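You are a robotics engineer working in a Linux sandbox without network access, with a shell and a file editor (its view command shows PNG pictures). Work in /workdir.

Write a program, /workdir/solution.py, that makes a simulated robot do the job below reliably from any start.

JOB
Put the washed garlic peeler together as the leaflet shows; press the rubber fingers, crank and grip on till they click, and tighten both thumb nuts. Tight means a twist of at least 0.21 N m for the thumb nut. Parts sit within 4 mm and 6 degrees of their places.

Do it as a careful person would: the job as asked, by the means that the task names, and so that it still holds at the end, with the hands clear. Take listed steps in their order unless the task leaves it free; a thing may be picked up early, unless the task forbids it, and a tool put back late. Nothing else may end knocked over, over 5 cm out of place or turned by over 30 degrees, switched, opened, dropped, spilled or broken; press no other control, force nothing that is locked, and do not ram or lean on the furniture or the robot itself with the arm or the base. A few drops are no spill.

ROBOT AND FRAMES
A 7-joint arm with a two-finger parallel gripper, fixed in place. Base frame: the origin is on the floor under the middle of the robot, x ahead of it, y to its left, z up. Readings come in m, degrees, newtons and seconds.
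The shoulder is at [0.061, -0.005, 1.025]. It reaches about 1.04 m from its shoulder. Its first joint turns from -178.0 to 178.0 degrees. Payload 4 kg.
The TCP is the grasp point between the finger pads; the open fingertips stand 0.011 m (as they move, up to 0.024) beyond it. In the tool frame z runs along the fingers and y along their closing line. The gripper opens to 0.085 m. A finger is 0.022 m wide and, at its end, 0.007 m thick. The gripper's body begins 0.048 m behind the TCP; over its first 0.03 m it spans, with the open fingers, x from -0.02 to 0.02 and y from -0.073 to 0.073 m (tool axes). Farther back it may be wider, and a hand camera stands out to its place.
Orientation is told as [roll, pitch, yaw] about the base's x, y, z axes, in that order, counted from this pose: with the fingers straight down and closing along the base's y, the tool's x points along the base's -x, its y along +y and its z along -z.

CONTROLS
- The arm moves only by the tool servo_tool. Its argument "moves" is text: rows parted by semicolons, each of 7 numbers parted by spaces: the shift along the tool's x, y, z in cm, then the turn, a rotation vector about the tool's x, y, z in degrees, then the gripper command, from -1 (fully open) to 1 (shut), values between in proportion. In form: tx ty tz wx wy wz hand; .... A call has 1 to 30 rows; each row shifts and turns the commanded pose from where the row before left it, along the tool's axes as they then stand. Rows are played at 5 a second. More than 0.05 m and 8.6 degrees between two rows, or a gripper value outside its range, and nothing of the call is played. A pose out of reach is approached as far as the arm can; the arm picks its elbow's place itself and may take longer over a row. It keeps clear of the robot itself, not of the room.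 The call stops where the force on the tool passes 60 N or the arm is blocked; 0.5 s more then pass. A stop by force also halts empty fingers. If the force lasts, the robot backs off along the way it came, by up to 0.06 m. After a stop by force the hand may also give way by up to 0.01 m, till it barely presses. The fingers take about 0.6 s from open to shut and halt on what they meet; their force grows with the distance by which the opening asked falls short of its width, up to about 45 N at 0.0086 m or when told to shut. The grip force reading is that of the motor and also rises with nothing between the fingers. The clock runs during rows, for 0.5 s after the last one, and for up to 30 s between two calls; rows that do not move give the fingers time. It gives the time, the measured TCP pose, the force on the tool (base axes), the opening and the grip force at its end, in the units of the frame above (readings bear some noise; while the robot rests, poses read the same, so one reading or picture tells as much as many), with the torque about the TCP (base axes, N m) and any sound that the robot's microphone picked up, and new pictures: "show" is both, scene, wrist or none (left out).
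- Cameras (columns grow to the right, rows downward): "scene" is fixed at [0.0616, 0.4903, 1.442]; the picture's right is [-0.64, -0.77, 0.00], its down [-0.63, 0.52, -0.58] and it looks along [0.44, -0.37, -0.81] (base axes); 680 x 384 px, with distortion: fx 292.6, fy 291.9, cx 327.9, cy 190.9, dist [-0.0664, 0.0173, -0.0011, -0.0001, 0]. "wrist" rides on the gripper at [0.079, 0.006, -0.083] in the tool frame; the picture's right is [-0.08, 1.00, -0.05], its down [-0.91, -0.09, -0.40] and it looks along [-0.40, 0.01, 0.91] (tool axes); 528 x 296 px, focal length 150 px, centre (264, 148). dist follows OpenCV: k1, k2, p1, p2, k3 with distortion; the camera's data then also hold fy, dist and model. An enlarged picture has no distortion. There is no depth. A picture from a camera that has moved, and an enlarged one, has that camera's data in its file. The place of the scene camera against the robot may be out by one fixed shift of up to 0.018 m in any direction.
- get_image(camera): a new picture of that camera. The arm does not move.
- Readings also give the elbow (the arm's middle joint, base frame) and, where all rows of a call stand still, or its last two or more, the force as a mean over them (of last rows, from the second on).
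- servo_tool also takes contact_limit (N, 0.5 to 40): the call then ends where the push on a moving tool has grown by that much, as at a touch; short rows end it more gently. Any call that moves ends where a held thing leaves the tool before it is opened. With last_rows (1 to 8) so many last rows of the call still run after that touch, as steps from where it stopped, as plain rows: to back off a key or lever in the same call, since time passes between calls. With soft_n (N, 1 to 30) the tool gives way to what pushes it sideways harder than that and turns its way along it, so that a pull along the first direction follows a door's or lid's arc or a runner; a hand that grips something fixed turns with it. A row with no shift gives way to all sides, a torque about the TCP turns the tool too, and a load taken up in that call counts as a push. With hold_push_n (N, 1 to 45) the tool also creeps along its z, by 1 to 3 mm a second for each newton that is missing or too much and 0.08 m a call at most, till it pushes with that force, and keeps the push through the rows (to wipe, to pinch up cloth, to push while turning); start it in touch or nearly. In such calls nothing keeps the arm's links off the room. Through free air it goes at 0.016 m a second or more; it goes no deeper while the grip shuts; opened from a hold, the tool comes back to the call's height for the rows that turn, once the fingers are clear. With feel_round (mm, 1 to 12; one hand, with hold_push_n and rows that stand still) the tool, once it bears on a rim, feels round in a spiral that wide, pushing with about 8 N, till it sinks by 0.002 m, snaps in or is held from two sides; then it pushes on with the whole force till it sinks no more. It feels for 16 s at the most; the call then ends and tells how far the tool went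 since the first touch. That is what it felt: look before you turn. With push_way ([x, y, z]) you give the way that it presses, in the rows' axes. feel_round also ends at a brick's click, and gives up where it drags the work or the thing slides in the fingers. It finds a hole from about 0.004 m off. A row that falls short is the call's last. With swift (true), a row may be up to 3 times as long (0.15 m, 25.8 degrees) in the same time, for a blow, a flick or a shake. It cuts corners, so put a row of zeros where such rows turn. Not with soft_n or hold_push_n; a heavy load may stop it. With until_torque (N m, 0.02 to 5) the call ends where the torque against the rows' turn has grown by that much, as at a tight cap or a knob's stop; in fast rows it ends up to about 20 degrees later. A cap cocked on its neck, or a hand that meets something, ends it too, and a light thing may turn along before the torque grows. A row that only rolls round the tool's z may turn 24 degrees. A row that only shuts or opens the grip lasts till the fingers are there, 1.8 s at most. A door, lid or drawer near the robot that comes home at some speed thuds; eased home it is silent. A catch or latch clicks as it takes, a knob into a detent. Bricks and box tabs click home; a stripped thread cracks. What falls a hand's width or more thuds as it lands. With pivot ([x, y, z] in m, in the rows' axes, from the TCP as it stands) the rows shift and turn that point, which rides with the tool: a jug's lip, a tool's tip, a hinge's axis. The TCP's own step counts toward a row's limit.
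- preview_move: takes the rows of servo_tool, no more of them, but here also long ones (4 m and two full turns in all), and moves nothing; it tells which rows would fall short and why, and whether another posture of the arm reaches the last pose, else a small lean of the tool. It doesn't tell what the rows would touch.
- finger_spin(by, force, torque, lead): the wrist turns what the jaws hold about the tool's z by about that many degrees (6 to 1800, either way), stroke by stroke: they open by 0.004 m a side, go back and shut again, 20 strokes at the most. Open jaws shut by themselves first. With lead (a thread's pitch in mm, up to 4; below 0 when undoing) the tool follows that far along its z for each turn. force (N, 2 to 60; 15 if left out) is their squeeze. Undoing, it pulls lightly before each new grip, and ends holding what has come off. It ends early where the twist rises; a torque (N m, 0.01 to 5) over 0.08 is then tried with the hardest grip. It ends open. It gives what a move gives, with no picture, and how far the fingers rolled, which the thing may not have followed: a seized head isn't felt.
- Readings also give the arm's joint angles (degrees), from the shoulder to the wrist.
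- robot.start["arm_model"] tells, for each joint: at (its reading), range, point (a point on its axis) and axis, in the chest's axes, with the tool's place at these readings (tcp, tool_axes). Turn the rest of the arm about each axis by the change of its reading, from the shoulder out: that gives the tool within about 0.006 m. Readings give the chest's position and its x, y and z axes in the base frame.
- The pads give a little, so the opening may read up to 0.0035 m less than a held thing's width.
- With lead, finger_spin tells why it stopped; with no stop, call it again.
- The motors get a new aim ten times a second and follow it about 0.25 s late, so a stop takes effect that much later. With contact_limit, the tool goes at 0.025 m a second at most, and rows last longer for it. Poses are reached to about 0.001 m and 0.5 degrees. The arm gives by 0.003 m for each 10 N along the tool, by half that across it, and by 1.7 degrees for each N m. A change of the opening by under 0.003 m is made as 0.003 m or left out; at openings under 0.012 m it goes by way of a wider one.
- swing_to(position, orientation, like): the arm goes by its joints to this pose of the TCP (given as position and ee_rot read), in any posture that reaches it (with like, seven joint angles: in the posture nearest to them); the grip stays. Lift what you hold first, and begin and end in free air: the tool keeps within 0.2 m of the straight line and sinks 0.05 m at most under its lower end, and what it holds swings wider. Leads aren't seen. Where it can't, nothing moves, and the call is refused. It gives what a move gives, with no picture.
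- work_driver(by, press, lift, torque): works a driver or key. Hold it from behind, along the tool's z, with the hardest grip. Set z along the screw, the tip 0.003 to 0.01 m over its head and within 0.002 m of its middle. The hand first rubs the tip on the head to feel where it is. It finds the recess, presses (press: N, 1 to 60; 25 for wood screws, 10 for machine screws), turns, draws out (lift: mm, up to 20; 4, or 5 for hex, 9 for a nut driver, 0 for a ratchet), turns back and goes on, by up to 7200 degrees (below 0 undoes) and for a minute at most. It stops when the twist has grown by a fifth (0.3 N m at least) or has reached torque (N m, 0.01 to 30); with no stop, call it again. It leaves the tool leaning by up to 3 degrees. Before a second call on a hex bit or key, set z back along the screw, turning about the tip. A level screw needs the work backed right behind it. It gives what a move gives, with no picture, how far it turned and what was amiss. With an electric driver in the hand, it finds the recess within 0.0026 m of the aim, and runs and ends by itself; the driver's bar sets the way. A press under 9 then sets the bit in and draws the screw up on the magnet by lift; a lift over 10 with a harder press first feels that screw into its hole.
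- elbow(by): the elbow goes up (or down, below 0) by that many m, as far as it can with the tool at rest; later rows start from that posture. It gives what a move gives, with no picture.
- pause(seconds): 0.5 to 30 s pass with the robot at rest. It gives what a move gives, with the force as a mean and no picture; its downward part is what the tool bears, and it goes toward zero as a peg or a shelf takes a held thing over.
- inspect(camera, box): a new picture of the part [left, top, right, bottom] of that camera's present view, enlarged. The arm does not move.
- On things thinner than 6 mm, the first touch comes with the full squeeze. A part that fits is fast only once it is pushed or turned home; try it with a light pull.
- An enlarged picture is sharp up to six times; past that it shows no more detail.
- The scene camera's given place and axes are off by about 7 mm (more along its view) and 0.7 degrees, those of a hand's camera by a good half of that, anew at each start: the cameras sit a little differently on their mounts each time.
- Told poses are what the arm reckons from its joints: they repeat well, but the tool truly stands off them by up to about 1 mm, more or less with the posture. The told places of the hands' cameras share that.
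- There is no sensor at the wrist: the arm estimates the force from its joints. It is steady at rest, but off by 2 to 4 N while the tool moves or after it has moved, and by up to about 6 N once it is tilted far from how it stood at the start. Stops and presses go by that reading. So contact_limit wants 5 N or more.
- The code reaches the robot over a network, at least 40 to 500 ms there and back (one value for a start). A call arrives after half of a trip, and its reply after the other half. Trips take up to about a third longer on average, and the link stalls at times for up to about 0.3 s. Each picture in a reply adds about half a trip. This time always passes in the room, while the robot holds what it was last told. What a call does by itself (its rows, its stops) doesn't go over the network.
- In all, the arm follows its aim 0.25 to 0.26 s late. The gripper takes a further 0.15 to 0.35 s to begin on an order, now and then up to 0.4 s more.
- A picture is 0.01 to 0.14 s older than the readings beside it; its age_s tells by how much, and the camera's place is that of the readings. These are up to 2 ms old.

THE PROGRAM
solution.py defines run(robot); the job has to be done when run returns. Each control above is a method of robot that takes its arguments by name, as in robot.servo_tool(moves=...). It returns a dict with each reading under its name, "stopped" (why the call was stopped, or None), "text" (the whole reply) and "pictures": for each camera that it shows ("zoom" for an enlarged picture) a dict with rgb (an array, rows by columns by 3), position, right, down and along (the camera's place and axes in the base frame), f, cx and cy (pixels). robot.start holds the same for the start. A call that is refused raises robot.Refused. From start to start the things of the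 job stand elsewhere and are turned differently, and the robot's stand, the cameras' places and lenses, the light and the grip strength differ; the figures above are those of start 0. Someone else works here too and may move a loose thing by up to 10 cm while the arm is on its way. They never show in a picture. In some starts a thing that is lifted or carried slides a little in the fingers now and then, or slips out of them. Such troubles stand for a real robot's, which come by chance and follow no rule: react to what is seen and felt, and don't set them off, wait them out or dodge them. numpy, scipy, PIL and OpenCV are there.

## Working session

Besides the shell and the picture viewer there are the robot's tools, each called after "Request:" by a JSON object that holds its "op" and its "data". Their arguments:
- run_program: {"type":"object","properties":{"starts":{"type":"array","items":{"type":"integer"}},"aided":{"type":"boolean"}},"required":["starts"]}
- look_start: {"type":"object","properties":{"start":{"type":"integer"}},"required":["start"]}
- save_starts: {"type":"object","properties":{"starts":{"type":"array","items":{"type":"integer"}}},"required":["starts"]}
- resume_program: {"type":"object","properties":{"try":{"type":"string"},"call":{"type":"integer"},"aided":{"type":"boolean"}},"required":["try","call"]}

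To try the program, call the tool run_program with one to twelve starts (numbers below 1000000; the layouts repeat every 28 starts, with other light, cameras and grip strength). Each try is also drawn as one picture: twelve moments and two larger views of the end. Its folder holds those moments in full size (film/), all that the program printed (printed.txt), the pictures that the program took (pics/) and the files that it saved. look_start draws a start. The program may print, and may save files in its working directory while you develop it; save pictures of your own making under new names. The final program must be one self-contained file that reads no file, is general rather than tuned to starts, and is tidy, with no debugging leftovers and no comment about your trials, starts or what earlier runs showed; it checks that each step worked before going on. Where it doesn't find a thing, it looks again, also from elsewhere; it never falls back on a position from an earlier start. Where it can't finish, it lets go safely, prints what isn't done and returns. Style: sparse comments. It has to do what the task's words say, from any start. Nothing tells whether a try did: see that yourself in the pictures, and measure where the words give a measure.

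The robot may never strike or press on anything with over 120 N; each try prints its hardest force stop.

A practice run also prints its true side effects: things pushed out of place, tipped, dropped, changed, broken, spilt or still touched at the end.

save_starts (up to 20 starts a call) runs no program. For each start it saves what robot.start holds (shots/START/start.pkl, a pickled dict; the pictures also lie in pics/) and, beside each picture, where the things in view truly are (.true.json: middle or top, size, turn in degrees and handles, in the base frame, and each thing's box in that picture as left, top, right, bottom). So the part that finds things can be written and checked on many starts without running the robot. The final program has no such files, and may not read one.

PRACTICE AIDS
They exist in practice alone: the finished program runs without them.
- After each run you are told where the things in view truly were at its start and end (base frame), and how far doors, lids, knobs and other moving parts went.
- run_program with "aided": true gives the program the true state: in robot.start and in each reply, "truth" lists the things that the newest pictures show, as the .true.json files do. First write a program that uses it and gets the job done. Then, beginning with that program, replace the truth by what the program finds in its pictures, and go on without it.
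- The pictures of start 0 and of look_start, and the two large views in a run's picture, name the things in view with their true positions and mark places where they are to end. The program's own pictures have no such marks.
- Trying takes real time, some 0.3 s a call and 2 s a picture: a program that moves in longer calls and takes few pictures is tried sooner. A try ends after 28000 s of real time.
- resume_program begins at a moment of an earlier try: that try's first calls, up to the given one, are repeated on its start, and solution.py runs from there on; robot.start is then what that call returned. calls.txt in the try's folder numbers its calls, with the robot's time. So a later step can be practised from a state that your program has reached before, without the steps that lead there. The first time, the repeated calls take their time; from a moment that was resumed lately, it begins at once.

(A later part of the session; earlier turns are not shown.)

Request:
{"op": "run_program", "data": {"starts": [100,101,102,103,104,105,106,107,108,109,110,111], "aided": true}}

```text
start 100: the program ran to its end; ended at 50 s after 53 calls; force stops 0; side effects: none; picture: runs/010_start100/film.png
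truly, at the start (base frame, m): peeler base middle [0.473, 0.257, 0.801], turned -60.0 degrees; skin pan middle [0.561, -0.011, 0.757], turned -38.0 degrees; thrust collar middle [0.342, 0.219, 0.752], turned -12.0 degrees; rotor middle [0.71, 0.256, 0.797], turned -9.0 degrees; peeler drum middle [0.233, 0.387, 0.782], turned -47.0 degrees; peeler lid middle [0.464, 0.543, 0.757], turned 24.0 degrees; brass bush middle [0.384, 0.389, 0.754], turned 48.0 degrees; feed stopper middle [0.823, 0.178, 0.757], turned 44.0 degrees; rubber finger middle [0.408, 0.096, 0.753], turned 5.0 degrees; rubber finger middle [0.596, 0.302, 0.753], turned -122.0 degrees; rubber finger middle [0.349, 0.488, 0.753], turned 158.0 degrees; rubber finger middle [0.571, 0.375, 0.753], turned 63.0 degrees; rubber finger middle [0.26, 0.626, 0.753], turned 96.0 degrees; rubber finger middle [0.204, 0.493, 0.753], turned -177.0 degrees; thumb nut middle [0.643, 0.39, 0.753], turned -61.0 degrees; thumb nut middle [0.312, 0.258, 0.753], turned -72.0 degrees
truly, at the end (base frame, m): peeler base middle [0.473, 0.257, 0.801], turned -60.0 degrees; skin pan middle [0.561, -0.011, 0.757], turned -38.0 degrees; thrust collar middle [0.342, 0.219, 0.752], turned -12.0 degrees; rotor middle [0.71, 0.256, 0.797], turned -9.0 degrees; peeler drum middle [0.233, 0.387, 0.782], turned -47.0 degrees; peeler lid middle [0.464, 0.543, 0.757], turned 24.0 degrees; brass bush middle [0.384, 0.389, 0.754], turned 48.0 degrees; feed stopper middle [0.823, 0.178, 0.757], turned 44.0 degrees; rubber finger middle [0.408, 0.096, 0.753], turned 5.0 degrees; rubber finger middle [0.596, 0.302, 0.753], turned -122.0 degrees; rubber finger middle [0.349, 0.488, 0.753], turned 158.0 degrees; rubber finger middle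 [0.571, 0.375, 0.753], turned 63.0 degrees; rubber finger middle [0.26, 0.626, 0.753], turned 96.0 degrees; rubber finger middle [0.204, 0.493, 0.753], turned -177.0 degrees; thumb nut middle [0.643, 0.39, 0.753], turned -61.0 degrees; thumb nut middle [0.312, 0.258, 0.753], turned -72.0 degrees
first [ 0.03448  0.32135 -0.2    ] [ 0.02865217  0.02864358 -0.03437745]
plate 0.9005663149981117 [0.48378357 0.26239568 0.742     ] 120.2915668487549
[14.2, 14.5, -24.1, 80.7, 5.9, 86.0, 141.9]
survey None [49.8, 6.9, -32.0, 90.0, 4.0, 84.1, -4.4]
survey None [25.4, 5.6, -11.6, 90.5, 1.2, 84.1, -1.4]
survey None [1.8, 4.9, 9.2, 91.2, -0.9, 84.2, 1.0]
survey None [9.8, 22.8, 3.3, 68.2, -1.4, 79.3, 1.0]
survey None [32.0, 22.9, -5.6, 68.3, 2.5, 78.9, -1.4]
survey None [53.8, 23.6, -16.3, 68.2, 7.3, 79.1, -5.3]
err (0, 0, -20) [-1.08  0.   -0.1 ] [-0.19 -0.21  0.05]
err (0, 0, -10) [-1.08  0.    0.2 ] [-0.19 -0.21  0.05]
err (0, 0, -5) [-0.48 -0.6   0.9 ] [-0.19 -0.21  0.05]
err (1, 0, 0) [-1.48 -0.5   0.8 ] [-0.19 -0.21  0.05]
err (0, 0, -5) [-1.18 -0.2   0.8 ] [-0.19 -0.21  0.05]
err (-1, 1, 0) [-1.48 -0.2   0.6 ] [-0.19 -0.21  0.05]
err (0, 0, -5) [-0.68  0.    0.7 ] [-0.19 -0.21  0.05]
err (0, 0, 0) [-0.78  0.    0.8 ] [-0.19 -0.21  0.05]
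err (0, 0, 5) [-0.98 -0.3   0.7 ] [-0.19 -0.21  0.05]
err (0, 0, 10) [-0.68 -0.4   1.  ] [-0.19 -0.31  0.05]
err (0, 0, -10) [-1.38 -0.1   0.5 ] [-0.19 -0.21  0.05]
err (0, 0, -5) [-0.98  0.2   0.7 ] [-0.19 -0.21  0.05]

start 101: the program ran to its end; ended at 69 s after 57 calls; force stops 0; side effects: none; picture: runs/010_start101/film.png
truly, at the start (base frame, m): peeler base middle [0.442, -0.112, 0.793], turned -110.0 degrees; skin pan middle [0.681, 0.196, 0.748], turned 175.0 degrees; thrust collar middle [0.476, 0.126, 0.744], turned -104.0 degrees; rotor middle [0.361, 0.078, 0.789], turned -179.0 degrees; peeler drum middle [0.542, -0.337, 0.774], turned 51.0 degrees; peeler lid middle [0.355, -0.416, 0.749], turned -124.0 degrees; brass bush middle [0.609, 0.096, 0.746], turned 59.0 degrees; feed stopper middle [0.576, 0.331, 0.749], turned 107.0 degrees; rubber finger middle [0.56, -0.128, 0.745], turned -20.0 degrees; rubber finger middle [0.399, 0.325, 0.745], turned -33.0 degrees; rubber finger middle [0.286, -0.068, 0.745], turned 167.0 degrees; rubber finger middle [0.609, -0.156, 0.745], turned 78.0 degrees; rubber finger middle [0.3, -0.189, 0.745], turned -3.0 degrees; rubber finger middle [0.298, -0.281, 0.745], turned 15.0 degrees; thumb nut middle [0.446, 0.289, 0.745], turned -52.0 degrees; thumb nut middle [0.642, -0.109, 0.745], turned -15.0 degrees
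truly, at the end (base frame, m): peeler base middle [0.442, -0.112, 0.793], turned -110.0 degrees; skin pan middle [0.681, 0.196, 0.748], turned 175.0 degrees; thrust collar middle [0.476, 0.126, 0.744], turned -104.0 degrees; rotor middle [0.361, 0.078, 0.789], turned -179.0 degrees; peeler drum middle [0.542, -0.337, 0.774], turned 51.0 degrees; peeler lid middle [0.355, -0.416, 0.749], turned -124.0 degrees; brass bush middle [0.609, 0.096, 0.746], turned 59.0 degrees; feed stopper middle [0.576, 0.331, 0.749], turned 107.0 degrees; rubber finger middle [0.56, -0.128, 0.745], turned -20.0 degrees; rubber finger middle [0.399, 0.325, 0.745], turned -33.0 degrees; rubber finger middle [0.286, -0.068, 0.745], turned 167.0 degrees; rubber finger middle [0.609, -0.156, 0.745], turned 78.0 degrees; rubber finger middle [0.3, -0.189, 0.745], turned -3.0 degrees; rubber finger middle [0.298, -0.281, 0.745], turned 15.0 degrees; thumb nut middle [0.446, 0.289, 0.745], turned -52.0 degrees; thumb nut middle [0.642, -0.109, 0.745], turned -15.0 degrees
first [-0.3  0.2 -0.1] [-0.04908053  0.00871438 -0.01966367]
plate 0.910387938948672 [ 0.44195831 -0.10280371  0.742     ] 70.0920181274414
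[155.0, -6.1, 156.9, 90.2, 2.3, 83.9, 1.2]
survey None [155.6, -7.2, 120.7, 92.0, 6.3, 84.4, -4.6]
survey None [128.7, -5.5, 138.9, 91.8, 3.9, 84.3, -1.5]
survey None [97.0, -4.8, 151.7, 91.8, 2.0, 84.0, 1.4]
survey None [115.4, -25.9, 141.2, 69.3, 17.7, 80.5, -10.8]
survey None [139.4, -27.3, 133.2, 70.1, 22.1, 80.8, -13.9]
survey None [164.0, -29.0, 126.2, 70.0, 26.2, 82.2, -16.9]
err (0, 0, -20) [ 0.04 -1.    0.1 ] [-0.07 -0.21 -0.01]
err (0, 0, -10) [-0.56 -0.5  -0.1 ] [-0.07 -0.21 -0.01]
err (0, 0, -5) [ 0.04 -0.6   0.3 ] [-0.14 -0.28 -0.01]
err (1, 0, 0) [ 0.14 -0.4   0.5 ] [-0.14 -0.28 -0.01]
err (0, 0, -5) [ 0.14 -0.7   0.3 ] [-0.14 -0.28 -0.01]
err (-1, 1, 0) [-0.36 -0.7  -0.2 ] [-0.14 -0.28 -0.01]
err (0, 0, -5) [ 0.04 -0.1   0.  ] [-0.07 -0.21 -0.01]
err (0, 0, 0) [ 0.24 -0.2   0.3 ] [-0.14 -0.28 -0.01]
err (0, 0, 5) [-0.36 -0.8   0.3 ] [-0.07 -0.35 -0.01]
err (0, 0, 10) [-0.56 -0.8  -0.3 ] [-0.14 -0.28 -0.01]
err (0, 0, -10) [ 0.34 -0.6   0.  ] [-0.07 -0.21 -0.01]
err (0, 0, -5) [-0.06 -0.7   0.2 ] [-0.07 -0.21 -0.01]

start 102: the program ran to its end; ended at 77 s after 55 calls; force stops 0; side effects: none; picture: runs/010_start102/film.png
truly, at the start (base frame, m): peeler base middle [0.613, -0.057, 0.801], turned -175.0 degrees; skin pan middle [0.556, 0.18, 0.754], turned -1.0 degrees; thrust collar middle [0.354, 0.016, 0.749], turned -99.0 degrees; rotor middle [0.323, 0.301, 0.796], turned -94.0 degrees; peeler drum middle [0.569, -0.247, 0.781], turned 84.0 degrees; peeler lid middle [0.35, -0.381, 0.755], turned 88.0 degrees; brass bush middle [0.683, 0.17, 0.752], turned 116.0 degrees; feed stopper middle [0.67, 0.124, 0.755], turned -27.0 degrees; rubber finger middle [0.442, 0.05, 0.751], turned -11.0 degrees; rubber finger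 middle [0.387, 0.042, 0.751], turned 15.0 degrees; rubber finger middle [0.592, -0.423, 0.751], turned -17.0 degrees; rubber finger middle [0.538, 0.373, 0.751], turned -15.0 degrees; rubber finger middle [0.431, 0.169, 0.751], turned -79.0 degrees; rubber finger middle [0.804, -0.458, 0.751], turned -72.0 degrees; thumb nut middle [0.455, -0.283, 0.75], turned 57.0 degrees; thumb nut middle [0.351, -0.197, 0.75], turned 128.0 degrees
truly, at the end (base frame, m): peeler base middle [0.613, -0.057, 0.801], turned -175.0 degrees; skin pan middle [0.556, 0.18, 0.754], turned -1.0 degrees; thrust collar middle [0.354, 0.016, 0.749], turned -99.0 degrees; rotor middle [0.323, 0.301, 0.796], turned -94.0 degrees; peeler drum middle [0.569, -0.247, 0.781], turned 84.0 degrees; peeler lid middle [0.35, -0.381, 0.755], turned 88.0 degrees; brass bush middle [0.683, 0.17, 0.752], turned 116.0 degrees; feed stopper middle [0.67, 0.124, 0.755], turned -27.0 degrees; rubber finger middle [0.442, 0.05, 0.751], turned -11.0 degrees; rubber finger middle [0.387, 0.042, 0.751], turned 15.0 degrees; rubber finger middle [0.592, -0.423, 0.751], turned -17.0 degrees; rubber finger middle [0.431, 0.169, 0.751], turned -79.0 degrees; rubber finger middle [0.804, -0.458, 0.751], turned -72.0 degrees; thumb nut middle [0.455, -0.283, 0.75], turned 57.0 degrees; thumb nut middle [0.351, -0.197, 0.75], turned 128.0 degrees; crank middle [0.642, -0.344, 0.753], turned -23.0 degrees
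first [ 0.13588 -0.08052 -0.1    ] [-0.02028917 -0.00518427  0.04032123]
plate 0.8293353990117811 [ 0.61300933 -0.08313867  0.742     ] 5.8738484382629395
[-30.9, 23.2, -67.0, 79.5, 21.5, 90.8, 146.1]
survey None [0.6, 8.1, -42.6, 89.8, 5.6, 84.3, -6.0]
survey None [-23.0, 5.9, -20.5, 90.6, 2.0, 83.7, -2.0]
survey None [-45.1, 5.1, 2.1, 90.8, -0.5, 84.2, 0.6]
survey None [-37.6, 23.1, -7.8, 68.1, 3.3, 79.2, -2.1]
survey None [-16.1, 23.9, -18.9, 68.2, 8.8, 79.1, -6.1]
survey None [7.4, 25.0, -27.0, 67.6, 12.5, 79.8, -8.8]
err (0, 0, -20) [-0.21  0.24 -0.1 ] [-0.02  0.14  0.13]
err (0, 0, -10) [-0.01  0.14  0.  ] [-0.02  0.14  0.13]
err (0, 0, -5) [-0.11  0.34  0.1 ] [-0.02  0.14  0.13]
err (1, 0, 0) [-0.31 -0.36  0.2 ] [-0.02  0.14  0.13]
err (0, 0, -5) [-0.61 -0.16 -0.2 ] [-0.02  0.14  0.13]
err (-1, 1, 0) [-0.21 -0.36 -0.1 ] [-0.02  0.14  0.13]
err (0, 0, -5) [-0.71  0.34 -0.5 ] [-0.02  0.14  0.13]
err (0, 0, 0) [-0.71  0.44 -0.3 ] [-0.02  0.14  0.13]
err (0, 0, 5) [-0.41  0.24 -0.6 ] [-0.02  0.14  0.13]
err (0, 0, 10) [-0.51 -0.06 -0.2 ] [-0.08  0.06  0.13]
err (0, 0, -10) [-0.71 -0.06 -1.  ] [-0.02  0.14  0.13]
err (0, 0, -5) [-0.61 -0.06 -0.5 ] [-0.02  0.14  0.13]

start 103: the program ran to its end; ended at 47 s after 55 calls; force stops 0; side effects: none; picture: runs/010_start103/film.png
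truly, at the start (base frame, m): peeler base middle [0.492, -0.035, 0.791], turned -74.0 degrees; skin pan middle [0.482, -0.438, 0.747], turned -7.0 degrees; thrust collar middle [0.559, 0.407, 0.742], turned -93.0 degrees; rotor middle [0.45, -0.272, 0.787], turned 150.0 degrees; peeler drum middle [0.395, 0.218, 0.772], turned -30.0 degrees; peeler lid middle [0.559, 0.164, 0.748], turned 53.0 degrees; brass bush middle [0.701, 0.17, 0.744], turned 134.0 degrees; feed stopper middle [0.549, 0.305, 0.748], turned -27.0 degrees; rubber finger middle [0.754, -0.469, 0.744], turned -178.0 degrees; rubber finger middle [0.312, 0.021, 0.744], turned 130.0 degrees; rubber finger middle [0.569, -0.202, 0.744], turned 118.0 degrees; rubber finger middle [0.621, 0.026, 0.744], turned 6.0 degrees; rubber finger middle [0.618, -0.11, 0.744], turned 44.0 degrees; rubber finger middle [0.654, 0.263, 0.744], turned 36.0 degrees; thumb nut middle [0.647, -0.225, 0.743], turned 160.0 degrees; thumb nut middle [0.66, -0.357, 0.743], turned 151.0 degrees
truly, at the end (base frame, m): peeler base middle [0.492, -0.035, 0.791], turned -74.0 degrees; skin pan middle [0.482, -0.438, 0.747], turned -7.0 degrees; thrust collar middle [0.559, 0.407, 0.742], turned -93.0 degrees; rotor middle [0.45, -0.272, 0.787], turned 150.0 degrees; peeler drum middle [0.395, 0.218, 0.772], turned -30.0 degrees; peeler lid middle [0.559, 0.164, 0.748], turned 53.0 degrees; feed stopper middle [0.549, 0.305, 0.748], turned -27.0 degrees; rubber finger middle [0.754, -0.469, 0.744], turned -178.0 degrees; rubber finger middle [0.312, 0.021, 0.744], turned 130.0 degrees; rubber finger middle [0.569, -0.202, 0.744], turned 118.0 degrees; rubber finger middle [0.621, 0.026, 0.744], turned 6.0 degrees; rubber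 finger middle [0.618, -0.11, 0.744], turned 44.0 degrees; rubber finger middle [0.654, 0.263, 0.744], turned 36.0 degrees; thumb nut middle [0.647, -0.225, 0.743], turned 160.0 degrees; thumb nut middle [0.66, -0.357, 0.743], turned 151.0 degrees; crank middle [0.737, -0.192, 0.746], turned -70.0 degrees
first [ 0.00828  0.04856 -0.1    ] [ 8.73962345e-05 -2.59738354e-03  8.32680325e-03]
plate 0.9099345864511467 [ 0.49241012 -0.03280393  0.742     ] 104.88804244995117
[-25.7, 34.1, -64.6, 77.6, 30.6, 86.6, 143.5]
survey None [4.6, 7.9, -42.6, 89.8, 5.4, 84.2, -5.9]
survey None [-18.8, 6.1, -20.7, 90.3, 2.1, 84.1, -2.2]
survey None [-40.8, 5.1, 1.8, 90.7, 0.0, 84.3, 0.1]
survey None [-33.1, 22.9, -7.4, 68.4, 3.4, 78.8, -2.1]
survey None [-11.7, 23.9, -18.8, 68.0, 8.8, 79.3, -6.3]
survey None [11.5, 25.0, -27.0, 67.7, 12.6, 79.9, -9.0]
err (0, 0, -20) [-0.91  0.1   0.4 ] [ 0.17 -0.11  0.24]
err (0, 0, -10) [-1.31 -0.4   0.4 ] [ 0.17 -0.11  0.24]
err (0, 0, -5) [-0.71  0.1   0.5 ] [ 0.25 -0.17  0.24]
err (1, 0, 0) [-0.41 -0.3   0.7 ] [ 0.17 -0.11  0.14]
err (0, 0, -5) [-0.71  0.5   0.4 ] [ 0.19 -0.25  0.24]
err (-1, 1, 0) [-1.21 -0.1   0.5 ] [ 0.19 -0.25  0.14]
err (0, 0, -5) [-0.51  0.1   0.2 ] [ 0.17 -0.11  0.24]
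err (0, 0, 0) [-0.41  0.1   0.6 ] [ 0.19 -0.25  0.14]
err (0, 0, 5) [-0.51  0.2   0.4 ] [ 0.19 -0.25  0.14]
err (0, 0, 10) [-1.11  0.7   1.  ] [ 0.19 -0.25  0.14]
err (0, 0, -10) [-0.61  0.1   0.3 ] [ 0.25 -0.17  0.24]
err (0, 0, -5) [-0.91 -0.1   0.6 ] [ 0.17 -0.11  0.24]

start 104: the program ran to its end; ended at 50 s after 52 calls; force stops 0; side effects: none; picture: runs/010_start104/film.png
truly, at the start (base frame, m): peeler base middle [0.481, 0.287, 0.794], turned -97.0 degrees; skin pan middle [0.502, 0.522, 0.749], turned 80.0 degrees; thrust collar middle [0.376, 0.674, 0.745], turned 80.0 degrees; rotor middle [0.498, 0.697, 0.79], turned -19.0 degrees; peeler drum middle [0.587, 0.097, 0.775], turned 146.0 degrees; peeler lid middle [0.382, 0.02, 0.75], turned -91.0 degrees; brass bush middle [0.297, 0.399, 0.747], turned 15.0 degrees; feed stopper middle [0.292, 0.5, 0.75], turned 151.0 degrees; rubber finger middle [0.593, 0.372, 0.746], turned -101.0 degrees; rubber finger middle [0.351, 0.222, 0.746], turned 127.0 degrees; rubber finger middle [0.341, 0.449, 0.746], turned 37.0 degrees; rubber finger middle [0.671, 0.598, 0.746], turned 136.0 degrees; rubber finger middle [0.731, -0.105, 0.746], turned -10.0 degrees; rubber finger middle [0.345, 0.368, 0.746], turned 53.0 degrees; thumb nut middle [0.73, 0.043, 0.746], turned 14.0 degrees; thumb nut middle [0.573, 0.585, 0.746], turned -96.0 degrees
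truly, at the end (base frame, m): peeler base middle [0.481, 0.287, 0.794], turned -97.0 degrees; skin pan middle [0.502, 0.522, 0.749], turned 80.0 degrees; rotor middle [0.498, 0.697, 0.79], turned -19.0 degrees; peeler drum middle [0.587, 0.097, 0.775], turned 146.0 degrees; peeler lid middle [0.382, 0.02, 0.75], turned -91.0 degrees; brass bush middle [0.297, 0.399, 0.747], turned 15.0 degrees; feed stopper middle [0.292, 0.5, 0.75], turned 151.0 degrees; rubber finger middle [0.593, 0.372, 0.746], turned -101.0 degrees; rubber finger middle [0.351, 0.222, 0.746], turned 127.0 degrees; rubber finger middle [0.341, 0.449, 0.746], turned 37.0 degrees; rubber finger middle [0.731, -0.105, 0.746], turned -10.0 degrees; rubber finger middle [0.345, 0.368, 0.746], turned 53.0 degrees; thumb nut middle [0.73, 0.043, 0.746], turned 14.0 degrees; crank middle [0.569, -0.041, 0.748], turned 47.0 degrees; crank grip middle [0.656, 0.238, 0.751], turned 137.0 degrees; leaflet middle [0.846, 0.245, 0.874], turned -85.0 degrees
first [0.34873 0.02831 0.3    ] [-0.04266545  0.02602192  0.02289098]
plate 0.9104525418969163 [0.47166461 0.29111141 0.742     ] 83.09529876708984
[-3.7, 16.2, -39.2, 79.5, 10.2, 87.7, 145.2]
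survey None [-10.1, 5.4, -8.1, 90.5, 1.0, 84.1, -1.0]
survey None [13.8, 6.4, -28.4, 90.2, 3.1, 83.9, -3.2]
survey None [40.2, 9.1, -48.4, 89.5, 7.0, 84.8, -7.5]
survey None [44.0, 27.5, -41.0, 67.6, 20.2, 81.2, -14.0]
survey None [20.7, 25.9, -31.5, 67.4, 14.8, 80.5, -10.2]
survey None [-2.4, 24.3, -22.8, 68.2, 10.4, 79.2, -7.6]
err (0, 0, -20) [ 0.04 -1.61 -0.2 ] [ 0.01 -0.1  -0.17]
err (0, 0, -10) [ 0.64 -1.11 -0.1 ] [ 0.01 -0.1  -0.17]
err (0, 0, -5) [ 0.64 -1.41 -0.1 ] [ 0.01 -0.1  -0.17]
err (1, 0, 0) [ 0.64 -1.51  0.2 ] [ 0.01 -0.1  -0.17]
err (0, 0, -5) [ 0.74 -1.51 -0.5 ] [ 0.01 -0.1  -0.17]
err (-1, 1, 0) [ 0.44 -0.81  0.2 ] [ 0.01 -0.1  -0.17]
err (0, 0, -5) [ 0.44 -1.11 -0.1 ] [ 0.01 -0.1  -0.17]
err (0, 0, 0) [ 0.54 -1.11  0.1 ] [ 0.01 -0.1  -0.17]
err (0, 0, 5) [ 0.44 -1.31  0.1 ] [ 0.11 -0.09 -0.17]
err (0, 0, 10) [ 0.44 -0.61  0.2 ] [ 0.11 -0.09 -0.17]
err (0, 0, -10) [ 0.54 -1.01  0.1 ] [ 0.01 -0.1  -0.17]
err (0, 0, -5) [ 0.44 -1.01  0.4 ] [ 0.01 -0.1  -0.17]

start 105: the program ran to its end; ended at 37 s after 53 calls; force stops 0; side effects: none; picture: runs/010_start105/film.png
truly, at the start (base frame, m): peeler base middle [0.553, 0.372, 0.798], turned -5.0 degrees; skin pan middle [0.368, 0.553, 0.751], turned 154.0 degrees; thrust collar middle [0.209, 0.506, 0.746], turned -41.0 degrees; rotor middle [0.912, 0.243, 0.793], turned 112.0 degrees; peeler drum middle [0.136, 0.431, 0.777], turned -104.0 degrees; peeler lid middle [0.598, 0.02, 0.752], turned -37.0 degrees; brass bush middle [0.266, 0.657, 0.748], turned -171.0 degrees; feed stopper middle [0.359, 0.396, 0.752], turned 47.0 degrees; rubber finger middle [0.723, 0.06, 0.748], turned 25.0 degrees; rubber finger middle [0.459, 0.172, 0.748], turned -4.0 degrees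; rubber finger middle [0.65, 0.172, 0.748], turned -8.0 degrees; rubber finger middle [0.421, 0.217, 0.748], turned 0.0 degrees; rubber finger middle [0.184, 0.553, 0.748], turned -78.0 degrees; rubber finger middle [0.272, 0.593, 0.748], turned 163.0 degrees; thumb nut middle [0.057, 0.544, 0.747], turned -127.0 degrees; thumb nut middle [0.338, 0.73, 0.747], turned 66.0 degrees
truly, at the end (base frame, m): peeler base middle [0.553, 0.372, 0.798], turned -5.0 degrees; skin pan middle [0.368, 0.553, 0.751], turned 154.0 degrees; thrust collar middle [0.209, 0.506, 0.746], turned -41.0 degrees; rotor middle [0.912, 0.243, 0.793], turned 112.0 degrees; peeler drum middle [0.136, 0.431, 0.777], turned -104.0 degrees; peeler lid middle [0.598, 0.02, 0.752], turned -37.0 degrees; brass bush middle [0.266, 0.657, 0.748], turned -171.0 degrees; feed stopper middle [0.359, 0.396, 0.752], turned 47.0 degrees; rubber finger middle [0.723, 0.06, 0.748], turned 25.0 degrees; rubber finger middle [0.459, 0.172, 0.748], turned -4.0 degrees; rubber finger middle [0.65, 0.172, 0.748], turned -8.0 degrees; rubber finger middle [0.421, 0.217, 0.748], turned 0.0 degrees; rubber finger middle [0.184, 0.553, 0.748], turned -78.0 degrees; rubber finger middle [0.272, 0.593, 0.748], turned 163.0 degrees; thumb nut middle [0.057, 0.544, 0.747], turned -127.0 degrees; thumb nut middle [0.338, 0.73, 0.747], turned 66.0 degrees
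first [ 0.1 -0.3  0.1] [-3.43774631e-02 -1.14591544e-02  5.50803934e-15]
plate 0.9405206019245886 [0.53701854 0.35720283 0.742     ] 174.56845092773438
[118.5, -17.8, 77.2, 90.0, 17.4, 93.9, 139.3]
survey None [120.1, -8.2, 116.3, 92.3, 7.1, 84.2, -5.6]
survey None [154.9, -12.5, 102.4, 92.4, 12.5, 85.3, -12.4]
survey out of reach [175.6, -9.1, 93.6, 95.2, 9.3, 84.0, -9.2]
survey out of reach [174.7, -8.5, 93.8, 95.1, 8.7, 83.4, -8.1]
survey out of reach [175.3, -25.0, 95.4, 87.7, 27.0, 84.8, -25.3]
survey None [154.9, -35.1, 109.8, 69.7, 37.1, 87.1, -24.5]
err (0, 0, -20) [ 17.88 -96.3  115.5 ] [ 5.3000e+00 -6.0000e-02 -1.1399e+02]
err (0, 0, -10) [ 18.78 -96.3  115.9 ] [   5.21   -0.14 -113.99]
err (0, 0, -5) [ 18.98 -95.7  115.9 ] [ 5.3000e+00 -7.0000e-02 -1.1409e+02]
err (1, 0, 0) [ 17.68 -97.4  116.  ] [ 5.3000e+00 -6.0000e-02 -1.1399e+02]
err (0, 0, -5) [ 18.18 -96.6  115.4 ] [ 5.3000e+00 -6.0000e-02 -1.1399e+02]
err (-1, 1, 0) [ 20.08 -96.7  115.6 ] [ 5.3000e+00 -6.0000e-02 -1.1399e+02]
err (0, 0, -5) [ 20.48 -97.6  115.5 ] [ 5.3000e+00 -6.0000e-02 -1.1399e+02]
err (0, 0, 0) [ 20.38 -97.4  115.7 ] [ 5.3000e+00 -6.0000e-02 -1.1399e+02]
err (0, 0, 5) [ 20.18 -97.2  116.1 ] [ 5.3000e+00 -6.0000e-02 -1.1399e+02]
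err (0, 0, 10) [ 19.48 -96.9  115.9 ] [ 5.3000e+00 -6.0000e-02 -1.1399e+02]
err (0, 0, -10) [ 20.08 -97.4  115.4 ] [   5.21   -0.14 -113.99]
err (0, 0, -5) [ 20.68 -96.9  115.7 ] [ 5.2200e+00  3.0000e-02 -1.1399e+02]

start 106: the program ran to its end; ended at 50 s after 51 calls; force stops 0; side effects: none; picture: runs/010_start106/film.png
truly, at the start (base frame, m): peeler base middle [0.468, 0.302, 0.795], turned -32.0 degrees; skin pan middle [0.353, 0.595, 0.751], turned -58.0 degrees; thrust collar middle [0.841, 0.232, 0.746], turned 82.0 degrees; rotor middle [0.833, 0.347, 0.791], turned 143.0 degrees; peeler drum middle [0.138, 0.525, 0.776], turned 49.0 degrees; peeler lid middle [0.559, 0.097, 0.752], turned -91.0 degrees; brass bush middle [0.633, 0.435, 0.749], turned 25.0 degrees; feed stopper middle [0.184, 0.42, 0.752], turned -26.0 degrees; rubber finger middle [0.666, 0.24, 0.748], turned -45.0 degrees; rubber finger middle [0.435, 0.157, 0.748], turned 100.0 degrees; rubber finger middle [0.229, 0.633, 0.748], turned 112.0 degrees; rubber finger middle [0.275, 0.416, 0.748], turned 40.0 degrees; rubber finger middle [0.231, 0.351, 0.748], turned -179.0 degrees; rubber finger middle [0.283, 0.498, 0.748], turned 127.0 degrees; thumb nut middle [0.604, 0.509, 0.747], turned -20.0 degrees; thumb nut middle [0.546, 0.452, 0.747], turned 51.0 degrees
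truly, at the end (base frame, m): peeler base middle [0.468, 0.302, 0.795], turned -32.0 degrees; skin pan middle [0.353, 0.595, 0.751], turned -58.0 degrees; thrust collar middle [0.841, 0.232, 0.746], turned 82.0 degrees; rotor middle [0.833, 0.347, 0.791], turned 143.0 degrees; peeler drum middle [0.138, 0.525, 0.776], turned 49.0 degrees; peeler lid middle [0.559, 0.097, 0.752], turned -91.0 degrees; brass bush middle [0.633, 0.435, 0.749], turned 25.0 degrees; feed stopper middle [0.184, 0.42, 0.752], turned -26.0 degrees; rubber finger middle [0.666, 0.24, 0.748], turned -45.0 degrees; rubber finger middle [0.435, 0.157, 0.748], turned 100.0 degrees; rubber finger middle [0.229, 0.633, 0.748], turned 112.0 degrees; rubber finger middle [0.275, 0.416, 0.748], turned 40.0 degrees; rubber finger middle [0.231, 0.351, 0.748], turned -179.0 degrees; rubber finger middle [0.283, 0.498, 0.748], turned 127.0 degrees; thumb nut middle [0.604, 0.509, 0.747], turned -20.0 degrees; thumb nut middle [0.546, 0.452, 0.747], turned 51.0 degrees
first [ 0.0533 -0.1242  0.1   ] [-0.04582801 -0.03438891 -0.04010704]
plate 0.9166681160589392 [0.48445001 0.29010421 0.742     ] 147.85571670532227
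[33.9, 26.0, -7.2, 69.6, 3.2, 84.6, 139.4]
survey None [69.9, 5.5, -11.8, 90.4, 1.4, 84.2, -1.6]
survey None [44.9, 5.1, 7.6, 90.8, -0.9, 84.3, 1.3]
survey None [25.6, 4.9, 33.2, 91.8, -3.2, 84.2, 3.8]
survey None [27.6, 23.6, 28.7, 69.3, -12.7, 80.0, 9.6]
survey None [48.1, 22.7, 16.2, 69.1, -7.0, 79.0, 5.5]
survey None [70.0, 22.7, 6.0, 68.5, -2.6, 79.1, 1.9]
err (0, 0, -20) [ 0.85 -0.1   0.  ] [ 0.1   0.01 -0.05]
err (0, 0, -10) [ 0.55 -0.4  -0.7 ] [-0.01  0.1  -0.05]
err (0, 0, -5) [ 0.55 -0.4  -0.3 ] [ 0.    0.   -0.05]
err (1, 0, 0) [-0.55 -0.4  -0.4 ] [ 0.1   0.01 -0.05]
err (0, 0, -5) [ 0.55  0.4  -0.3 ] [ 0.1   0.01 -0.05]
err (-1, 1, 0) [ 0.05 -0.5   0.1 ] [0.1  0.01 0.05]
err (0, 0, -5) [ 0.35 -0.6  -0.6 ] [ 0.1   0.01 -0.05]
err (0, 0, 0) [ 0.35 -0.6  -0.8 ] [ 0.1   0.01 -0.05]
err (0, 0, 5) [ 0.25 -0.4  -0.3 ] [ 0.1   0.01 -0.05]
err (0, 0, 10) [ 0.75 -0.1  -0.4 ] [0.1  0.01 0.05]
err (0, 0, -10) [ 0.85 -0.2  -0.2 ] [ 0.1   0.01 -0.05]
err (0, 0, -5) [ 0.95  0.2  -0.2 ] [ 0.1   0.01 -0.05]

start 107: the program ran to its end; ended at 55 s after 56 calls; force stops 0; side effects: none; picture: runs/010_start107/film.png
truly, at the start (base frame, m): peeler base middle [0.512, -0.047, 0.797], turned -84.0 degrees; skin pan middle [0.401, -0.391, 0.754], turned -135.0 degrees; thrust collar middle [0.359, -0.014, 0.749], turned 125.0 degrees; rotor middle [0.571, -0.28, 0.793], turned -39.0 degrees; peeler drum middle [0.359, 0.344, 0.778], turned 97.0 degrees; peeler lid middle [0.501, 0.175, 0.754], turned 159.0 degrees; brass bush middle [0.295, -0.055, 0.751], turned -47.0 degrees; feed stopper middle [0.606, -0.394, 0.754], turned 13.0 degrees; rubber finger middle [0.375, -0.118, 0.75], turned 60.0 degrees; rubber finger middle [0.386, 0.183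, 0.75], turned -113.0 degrees; rubber finger middle [0.469, -0.195, 0.75], turned -154.0 degrees; rubber finger middle [0.535, 0.422, 0.75], turned 177.0 degrees; rubber finger middle [0.28, 0.093, 0.75], turned 163.0 degrees; rubber finger middle [0.647, 0.058, 0.75], turned 29.0 degrees; thumb nut middle [0.614, 0.348, 0.75], turned -171.0 degrees; thumb nut middle [0.63, 0.231, 0.75], turned -167.0 degrees
truly, at the end (base frame, m): peeler base middle [0.512, -0.047, 0.797], turned -84.0 degrees; skin pan middle [0.401, -0.391, 0.754], turned -135.0 degrees; thrust collar middle [0.359, -0.014, 0.749], turned 125.0 degrees; rotor middle [0.571, -0.28, 0.793], turned -39.0 degrees; peeler drum middle [0.359, 0.344, 0.778], turned 97.0 degrees; peeler lid middle [0.501, 0.175, 0.754], turned 159.0 degrees; brass bush middle [0.295, -0.055, 0.751], turned -47.0 degrees; feed stopper middle [0.606, -0.394, 0.754], turned 13.0 degrees; rubber finger middle [0.375, -0.118, 0.75], turned 60.0 degrees; rubber finger middle [0.386, 0.183, 0.75], turned -113.0 degrees; rubber finger middle [0.469, -0.195, 0.75], turned -154.0 degrees; rubber finger middle [0.535, 0.422, 0.75], turned 177.0 degrees; rubber finger middle [0.28, 0.093, 0.75], turned 163.0 degrees; rubber finger middle [0.647, 0.058, 0.75], turned 29.0 degrees; thumb nut middle [0.614, 0.348, 0.75], turned -171.0 degrees; crank middle [0.734, -0.322, 0.753], turned -72.0 degrees
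first [-0.01421  0.1438   0.1    ] [0.022934   0.01459026 0.01143913]
plate 0.8088405060818697 [ 0.52136827 -0.07255584  0.742     ] 95.22573804855347
[-16.6, 21.2, -52.0, 90.9, 17.1, 76.1, 142.4]
survey None [8.0, 6.8, -32.9, 90.1, 3.9, 84.0, -4.1]
survey None [-15.0, 5.4, -11.1, 90.7, 1.0, 84.0, -1.2]
survey None [-37.1, 4.8, 10.9, 91.1, -0.9, 84.0, 1.3]
survey None [-31.8, 22.7, 2.4, 68.3, -1.2, 79.1, 1.2]
survey None [-9.8, 22.9, -7.4, 68.4, 3.1, 78.9, -2.2]
survey None [13.0, 24.0, -16.8, 67.8, 7.9, 79.4, -5.7]
err (0, 0, -20) [-0.87  0.46 -0.2 ] [-0.13 -0.16  0.23]
err (0, 0, -10) [-1.27  0.16  0.7 ] [-0.13 -0.16  0.13]
err (0, 0, -5) [-0.97  0.26  0.4 ] [-0.05 -0.22  0.13]
err (1, 0, 0) [-0.97  0.46  0.6 ] [-0.05 -0.22  0.13]
err (0, 0, -5) [-0.87  0.46  0.5 ] [-0.05 -0.22  0.13]
err (-1, 1, 0) [-0.67  0.46  0.6 ] [-0.05 -0.22  0.13]
err (0, 0, -5) [-0.67  0.16  0.3 ] [-0.13 -0.16  0.13]
err (0, 0, 0) [-0.57  0.16  0.6 ] [-0.05 -0.22  0.13]
err (0, 0, 5) [-0.77  0.26  1.5 ] [-0.11 -0.3   0.13]
err (0, 0, 10) [-1.07  0.16  1.  ] [-0.05 -0.22  0.13]
err (0, 0, -10) [-0.77  0.16  0.5 ] [-0.13 -0.16  0.13]
err (0, 0, -5) [-0.87  0.06  0.4 ] [-0.05 -0.22  0.13]

start 108: the program ran to its end; ended at 57 s after 56 calls; force stops 0; side effects: none; picture: runs/010_start108/film.png
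truly, at the start (base frame, m): peeler base middle [0.426, -0.168, 0.797], turned -81.0 degrees; skin pan middle [0.275, -0.434, 0.753], turned -92.0 degrees; thrust collar middle [0.528, 0.011, 0.748], turned -66.0 degrees; rotor middle [0.354, 0.139, 0.793], turned 8.0 degrees; peeler drum middle [0.466, -0.381, 0.778], turned -87.0 degrees; peeler lid middle [0.576, 0.085, 0.754], turned -59.0 degrees; brass bush middle [0.558, -0.112, 0.751], turned 9.0 degrees; feed stopper middle [0.406, -0.519, 0.754], turned 54.0 degrees; rubber finger middle [0.558, 0.195, 0.75], turned -171.0 degrees; rubber finger middle [0.538, -0.279, 0.75], turned 173.0 degrees; rubber finger middle [0.315, -0.092, 0.75], turned 94.0 degrees; rubber finger middle [0.463, 0.133, 0.75], turned -50.0 degrees; rubber finger middle [0.608, -0.091, 0.75], turned -89.0 degrees; rubber finger middle [0.318, 0.017, 0.75], turned 18.0 degrees; thumb nut middle [0.414, 0.234, 0.749], turned -175.0 degrees; thumb nut middle [0.368, 0.027, 0.749], turned -127.0 degrees
truly, at the end (base frame, m): peeler base middle [0.426, -0.168, 0.797], turned -81.0 degrees; skin pan middle [0.275, -0.434, 0.753], turned -92.0 degrees; rotor middle [0.354, 0.139, 0.793], turned 8.0 degrees; peeler drum middle [0.466, -0.381, 0.778], turned -87.0 degrees; peeler lid middle [0.576, 0.085, 0.754], turned -59.0 degrees; brass bush middle [0.558, -0.112, 0.751], turned 9.0 degrees; feed stopper middle [0.406, -0.519, 0.754], turned 54.0 degrees; rubber finger middle [0.538, -0.279, 0.75], turned 173.0 degrees; rubber finger middle [0.315, -0.092, 0.75], turned 94.0 degrees; rubber finger middle [0.608, -0.091, 0.75], turned -89.0 degrees; rubber finger middle [0.318, 0.017, 0.75], turned 18.0 degrees; thumb nut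 middle [0.414, 0.234, 0.749], turned -175.0 degrees; thumb nut middle [0.368, 0.027, 0.749], turned -127.0 degrees; crank middle [0.568, -0.539, 0.752], turned -62.0 degrees; crank grip middle [0.611, -0.324, 0.755], turned -76.0 degrees; leaflet middle [0.781, -0.244, 0.876], turned -94.0 degrees
first [ 0.05212  0.02416 -0.1    ] [1.54163293e-05 2.29182951e-02 1.40563597e-02]
plate 0.8779335818599598 [ 0.42625272 -0.16995828  0.742     ] 99.06728553771973
[-15.0, 19.5, -46.3, 92.0, 14.5, 74.7, 146.5]
survey None [0.1, 6.1, -23.6, 90.2, 2.5, 84.0, -2.7]
survey None [-22.4, 5.3, -1.7, 90.5, 0.3, 84.3, 0.0]
survey None [-45.1, 5.0, 20.4, 91.3, -2.1, 84.3, 2.8]
survey None [-41.7, 22.6, 12.1, 68.8, -5.5, 79.1, 4.3]
survey None [-19.8, 22.6, 2.0, 68.5, -0.7, 78.9, 0.7]
survey None [2.1, 22.9, -8.1, 68.6, 3.7, 78.7, -2.6]
err (0, 0, -20) [-0.45 -0.14  0.2 ] [ 0.08  0.06 -0.03]
err (0, 0, -10) [-0.95  0.26 -0.1 ] [ 0.08  0.06 -0.03]
err (0, 0, -5) [-0.45  0.06  0.2 ] [ 0.08  0.06 -0.03]
err (1, 0, 0) [-0.35  0.26  0.2 ] [ 0.08  0.06 -0.03]
err (0, 0, -5) [-0.65 -0.14  0.1 ] [ 0.08  0.06 -0.03]
err (-1, 1, 0) [-0.55 -0.54  0.  ] [ 0.08  0.06 -0.03]
err (0, 0, -5) [-1.45  0.26  0.1 ] [ 0.08  0.06 -0.03]
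err (0, 0, 0) [-1.25  0.16  0.4 ] [ 0.08  0.06 -0.03]
err (0, 0, 5) [-0.35 -0.14 -0.2 ] [ 0.    0.   -0.03]
err (0, 0, 10) [-0.75 -0.14  0.2 ] [ 0.08  0.06 -0.03]
err (0, 0, -10) [-0.75  0.16  0.3 ] [ 0.08  0.06 -0.03]
err (0, 0, -5) [-0.75 -0.04  0.2 ] [ 0.08  0.06 -0.03]

start 109: the program ran to its end; ended at 79 s after 58 calls; force stops 0; side effects: none; picture: runs/010_start109/film.png
truly, at the start (base frame, m): peeler base middle [0.499, -0.079, 0.798], turned -106.0 degrees; skin pan middle [0.583, 0.163, 0.754], turned -7.0 degrees; thrust collar middle [0.419, 0.277, 0.75], turned 156.0 degrees; rotor middle [0.379, 0.186, 0.794], turned 97.0 degrees; peeler drum middle [0.521, -0.287, 0.779], turned -121.0 degrees; peeler lid middle [0.433, -0.431, 0.755], turned 4.0 degrees; brass bush middle [0.369, -0.181, 0.752], turned 129.0 degrees; feed stopper middle [0.684, -0.273, 0.755], turned -88.0 degrees; rubber finger middle [0.36, -0.098, 0.751], turned -111.0 degrees; rubber finger middle [0.662, -0.147, 0.751], turned 171.0 degrees; rubber finger middle [0.346, -0.033, 0.751], turned 174.0 degrees; rubber finger middle [0.55, 0.28, 0.751], turned -156.0 degrees; rubber finger middle [0.406, 0.414, 0.751], turned -117.0 degrees; rubber finger middle [0.629, 0.0, 0.751], turned 95.0 degrees; thumb nut middle [0.414, 0.037, 0.751], turned -43.0 degrees; thumb nut middle [0.322, 0.031, 0.751], turned 160.0 degrees
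truly, at the end (base frame, m): peeler base middle [0.499, -0.079, 0.798], turned -106.0 degrees; skin pan middle [0.583, 0.163, 0.754], turned -7.0 degrees; thrust collar middle [0.419, 0.277, 0.75], turned 156.0 degrees; rotor middle [0.379, 0.186, 0.794], turned 97.0 degrees; peeler drum middle [0.521, -0.287, 0.779], turned -121.0 degrees; peeler lid middle [0.433, -0.431, 0.755], turned 4.0 degrees; brass bush middle [0.369, -0.181, 0.752], turned 129.0 degrees; feed stopper middle [0.684, -0.273, 0.755], turned -88.0 degrees; rubber finger middle [0.36, -0.098, 0.751], turned -111.0 degrees; rubber finger middle [0.662, -0.147, 0.751], turned 171.0 degrees; rubber finger middle [0.346, -0.033, 0.751], turned 174.0 degrees; rubber finger middle [0.55, 0.28, 0.751], turned -156.0 degrees; rubber finger middle [0.406, 0.414, 0.751], turned -117.0 degrees; rubber finger middle [0.629, 0.0, 0.751], turned 95.0 degrees; thumb nut middle [0.414, 0.037, 0.751], turned -43.0 degrees; thumb nut middle [0.322, 0.031, 0.751], turned 160.0 degrees
first [-0.1  0.  -0.2] [-0.02291831  0.02291831 -0.01145915]
plate 0.8357822365680073 [ 0.47987503 -0.10071644  0.742     ] 74.8067855834961
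[151.1, -6.3, 152.7, 90.2, 3.1, 84.1, 0.1]
survey None [153.0, -7.8, 115.8, 92.3, 6.9, 84.4, -5.3]
survey None [127.0, -5.7, 135.0, 91.9, 4.1, 84.2, -1.5]
survey None [95.1, -5.0, 147.8, 91.9, 2.4, 84.0, 0.7]
survey None [117.4, -25.6, 141.3, 69.7, 17.9, 80.2, -10.8]
survey None [140.4, -27.1, 133.3, 70.0, 21.6, 80.8, -13.1]
survey None [166.1, -29.0, 126.6, 70.1, 26.1, 81.9, -17.0]
err (0, 0, -20) [ 0.32  0.72 -1.3 ] [-0.14 -0.    0.09]
err (0, 0, -10) [ 0.72  0.62 -0.7 ] [-0.14 -0.   -0.01]
err (0, 0, -5) [ 0.62  0.52 -1.1 ] [-0.07  0.07 -0.01]
err (1, 0, 0) [ 0.82  0.42 -0.9 ] [-0.14 -0.   -0.01]
err (0, 0, -5) [ 0.42  0.12 -0.9 ] [-0.14 -0.   -0.01]
err (-1, 1, 0) [ 0.62  0.62 -0.9 ] [-0.14 -0.   -0.01]
err (0, 0, -5) [ 1.12  0.42 -0.1 ] [-0.14 -0.   -0.01]
err (0, 0, 0) [1.02 0.32 0.  ] [-0.14 -0.   -0.01]
err (0, 0, 5) [ 0.82  0.12 -0.2 ] [-0.14 -0.   -0.01]
err (0, 0, 10) [ 0.82  0.32 -0.4 ] [-0.07 -0.07 -0.01]
err (0, 0, -10) [ 0.52  0.32 -1.  ] [-0.14 -0.   -0.01]
err (0, 0, -5) [ 1.12  1.12 -0.7 ] [-0.14 -0.   -0.01]

start 110: the program ran to its end; ended at 51 s after 50 calls; force stops 0; side effects: none; picture: runs/010_start110/film.png
truly, at the start (base frame, m): peeler base middle [0.581, 0.35, 0.795], turned -164.0 degrees; skin pan middle [0.539, 0.644, 0.749], turned -131.0 degrees; thrust collar middle [0.347, 0.359, 0.744], turned -173.0 degrees; rotor middle [0.322, 0.605, 0.791], turned -36.0 degrees; peeler drum middle [0.628, 0.146, 0.775], turned 118.0 degrees; peeler lid middle [0.397, 0.082, 0.75], turned -163.0 degrees; brass bush middle [0.436, 0.629, 0.746], turned -93.0 degrees; feed stopper middle [0.618, 0.544, 0.75], turned -7.0 degrees; rubber finger middle [0.408, 0.374, 0.746], turned 156.0 degrees; rubber finger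 middle [0.417, 0.451, 0.746], turned 65.0 degrees; rubber finger middle [0.395, 0.726, 0.746], turned -122.0 degrees; rubber finger middle [0.335, 0.406, 0.746], turned 41.0 degrees; rubber finger middle [0.273, 0.422, 0.746], turned 63.0 degrees; rubber finger middle [0.409, 0.578, 0.746], turned -95.0 degrees; thumb nut middle [0.622, -0.064, 0.745], turned -26.0 degrees; thumb nut middle [0.452, 0.521, 0.745], turned 95.0 degrees
truly, at the end (base frame, m): peeler base middle [0.581, 0.35, 0.795], turned -164.0 degrees; skin pan middle [0.539, 0.644, 0.749], turned -131.0 degrees; thrust collar middle [0.347, 0.359, 0.744], turned -173.0 degrees; rotor middle [0.322, 0.605, 0.791], turned -36.0 degrees; peeler drum middle [0.628, 0.146, 0.775], turned 118.0 degrees; peeler lid middle [0.397, 0.082, 0.75], turned -163.0 degrees; brass bush middle [0.436, 0.629, 0.746], turned -93.0 degrees; feed stopper middle [0.618, 0.544, 0.75], turned -7.0 degrees; rubber finger middle [0.408, 0.374, 0.746], turned 156.0 degrees; rubber finger middle [0.417, 0.451, 0.746], turned 65.0 degrees; rubber finger middle [0.395, 0.726, 0.746], turned -122.0 degrees; rubber finger middle [0.335, 0.406, 0.746], turned 41.0 degrees; rubber finger middle [0.273, 0.422, 0.746], turned 63.0 degrees; rubber finger middle [0.409, 0.578, 0.746], turned -95.0 degrees; thumb nut middle [0.622, -0.064, 0.745], turned -26.0 degrees; thumb nut middle [0.452, 0.521, 0.745], turned 95.0 degrees
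first [0.10257 0.1529  0.     ] [ 0.02864445  0.02292261 -0.03437746]
plate 0.884769522862241 [0.57250983 0.35784    0.742     ] 16.49538612365723
[73.7, 5.7, -0.3, 88.1, 0.0, 86.2, 106.0]
survey None [80.5, 5.1, -0.4, 90.8, 0.3, 84.1, 0.0]
survey None [55.3, 4.6, 18.3, 91.6, -1.5, 83.8, 2.2]
survey None [36.2, 5.5, 44.4, 91.9, -3.8, 84.6, 5.3]
survey None [34.0, 24.7, 38.7, 69.7, -17.3, 80.7, 12.8]
survey None [55.6, 23.6, 28.2, 69.2, -12.9, 79.9, 9.7]
survey None [77.9, 22.8, 17.7, 69.1, -7.3, 79.2, 5.5]
err (0, 0, -20) [0.69 0.46 0.2 ] [-0.02  0.2  -0.11]
err (0, 0, -10) [0.59 0.46 0.8 ] [-0.02  0.2  -0.11]
err (0, 0, -5) [0.99 0.86 0.7 ] [-0.02  0.2  -0.11]
err (1, 0, 0) [-0.01  0.86  0.8 ] [-0.02  0.2  -0.11]
err (0, 0, -5) [0.09 0.36 0.4 ] [-0.02  0.2  -0.11]
err (-1, 1, 0) [0.19 0.66 0.5 ] [-0.02  0.2  -0.11]
err (0, 0, -5) [0.49 0.66 0.7 ] [-0.02  0.2  -0.11]
err (0, 0, 0) [0.39 0.56 0.6 ] [-0.02  0.2  -0.11]
err (0, 0, 5) [-0.01  0.46  0.4 ] [-0.02  0.2  -0.11]
err (0, 0, 10) [-0.01  0.46 -0.1 ] [-0.02  0.2  -0.11]
err (0, 0, -10) [0.19 0.86 0.6 ] [-0.02  0.2  -0.11]
err (0, 0, -5) [0.39 0.76 0.8 ] [-0.02  0.2  -0.11]

start 111: the program ran to its end; ended at 62 s after 52 calls; force stops 0; side effects: none; picture: runs/010_start111/film.png
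truly, at the start (base frame, m): peeler base middle [0.414, 0.378, 0.792], turned 32.0 degrees; skin pan middle [0.319, 0.517, 0.748], turned -58.0 degrees; thrust collar middle [0.391, 0.583, 0.743], turned 57.0 degrees; rotor middle [0.173, 0.428, 0.788], turned 142.0 degrees; peeler drum middle [0.626, 0.375, 0.773], turned -57.0 degrees; peeler lid middle [0.525, 0.191, 0.749], turned 172.0 degrees; brass bush middle [0.106, 0.569, 0.746], turned 28.0 degrees; feed stopper middle [0.714, 0.253, 0.749], turned 21.0 degrees; rubber finger middle [0.261, 0.253, 0.745], turned -118.0 degrees; rubber finger middle [0.323, 0.645, 0.745], turned -36.0 degrees; rubber finger middle [0.615, 0.091, 0.745], turned -21.0 degrees; rubber finger middle [0.253, 0.597, 0.745], turned 161.0 degrees; rubber finger middle [0.321, 0.259, 0.745], turned 18.0 degrees; rubber finger middle [0.161, 0.539, 0.745], turned -41.0 degrees; thumb nut middle [0.312, 0.777, 0.744], turned 8.0 degrees; thumb nut middle [0.217, 0.706, 0.744], turned 72.0 degrees
truly, at the end (base frame, m): peeler base middle [0.414, 0.378, 0.792], turned 32.0 degrees; skin pan middle [0.319, 0.517, 0.748], turned -58.0 degrees; thrust collar middle [0.391, 0.583, 0.743], turned 57.0 degrees; rotor middle [0.173, 0.428, 0.788], turned 142.0 degrees; peeler drum middle [0.626, 0.375, 0.773], turned -57.0 degrees; peeler lid middle [0.525, 0.191, 0.749], turned 172.0 degrees; brass bush middle [0.106, 0.569, 0.746], turned 28.0 degrees; feed stopper middle [0.714, 0.253, 0.749], turned 21.0 degrees; rubber finger middle [0.261, 0.253, 0.745], turned -118.0 degrees; rubber finger middle [0.323, 0.645, 0.745], turned -36.0 degrees; rubber finger middle [0.615, 0.091, 0.745], turned -21.0 degrees; rubber finger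 middle [0.253, 0.597, 0.745], turned 161.0 degrees; rubber finger middle [0.321, 0.259, 0.745], turned 18.0 degrees; rubber finger middle [0.161, 0.539, 0.745], turned -41.0 degrees; thumb nut middle [0.312, 0.777, 0.744], turned 8.0 degrees; thumb nut middle [0.217, 0.706, 0.744], turned 72.0 degrees
first [-0.08115 -0.1706  -0.3    ] [ 0.03436673 -0.01721012 -0.00886192]
plate 0.8909117372826361 [0.41789821 0.37430525 0.742     ] 31.812011718750004
[82.0, 18.4, 3.8, 79.0, -1.2, 82.6, 101.8]
survey None [70.7, 6.3, -24.2, 90.1, 2.6, 84.2, -2.8]
survey None [45.8, 5.3, -4.6, 90.6, 0.4, 84.3, 0.0]
survey None [21.7, 4.6, 15.3, 91.5, -1.3, 84.0, 2.0]
survey None [30.4, 22.5, 13.4, 69.1, -5.8, 78.9, 4.4]
survey None [51.0, 22.6, 1.5, 68.4, -0.6, 78.9, 0.4]
survey None [73.4, 22.9, -7.9, 68.4, 3.6, 78.9, -2.5]
err (0, 0, -20) [ 0.1  -1.11 -0.3 ] [0.04 0.22 0.01]
err (0, 0, -10) [ 0.4  -0.71  0.9 ] [0.04 0.22 0.01]
err (0, 0, -5) [ 0.2  -0.91  0.5 ] [0.04 0.22 0.01]
err (1, 0, 0) [ 0.5  -0.71  0.7 ] [0.04 0.22 0.01]
err (0, 0, -5) [ 0.3  -0.81  0.3 ] [0.04 0.22 0.01]
err (-1, 1, 0) [ 0.1  -1.21  0.3 ] [0.04 0.22 0.01]
err (0, 0, -5) [ 0.   -1.11  0.7 ] [0.04 0.22 0.01]
err (0, 0, 0) [ 0.1  -1.01  0.8 ] [0.04 0.22 0.01]
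err (0, 0, 5) [ 0.2  -0.91  0.5 ] [0.16 0.15 0.01]
err (0, 0, 10) [ 0.2  -1.41  0.4 ] [0.16 0.15 0.01]
err (0, 0, -10) [ 0.   -0.91  0.3 ] [0.04 0.22 0.01]
err (0, 0, -5) [-0.2  -1.01  0.4 ] [0.04 0.22 0.01]
```

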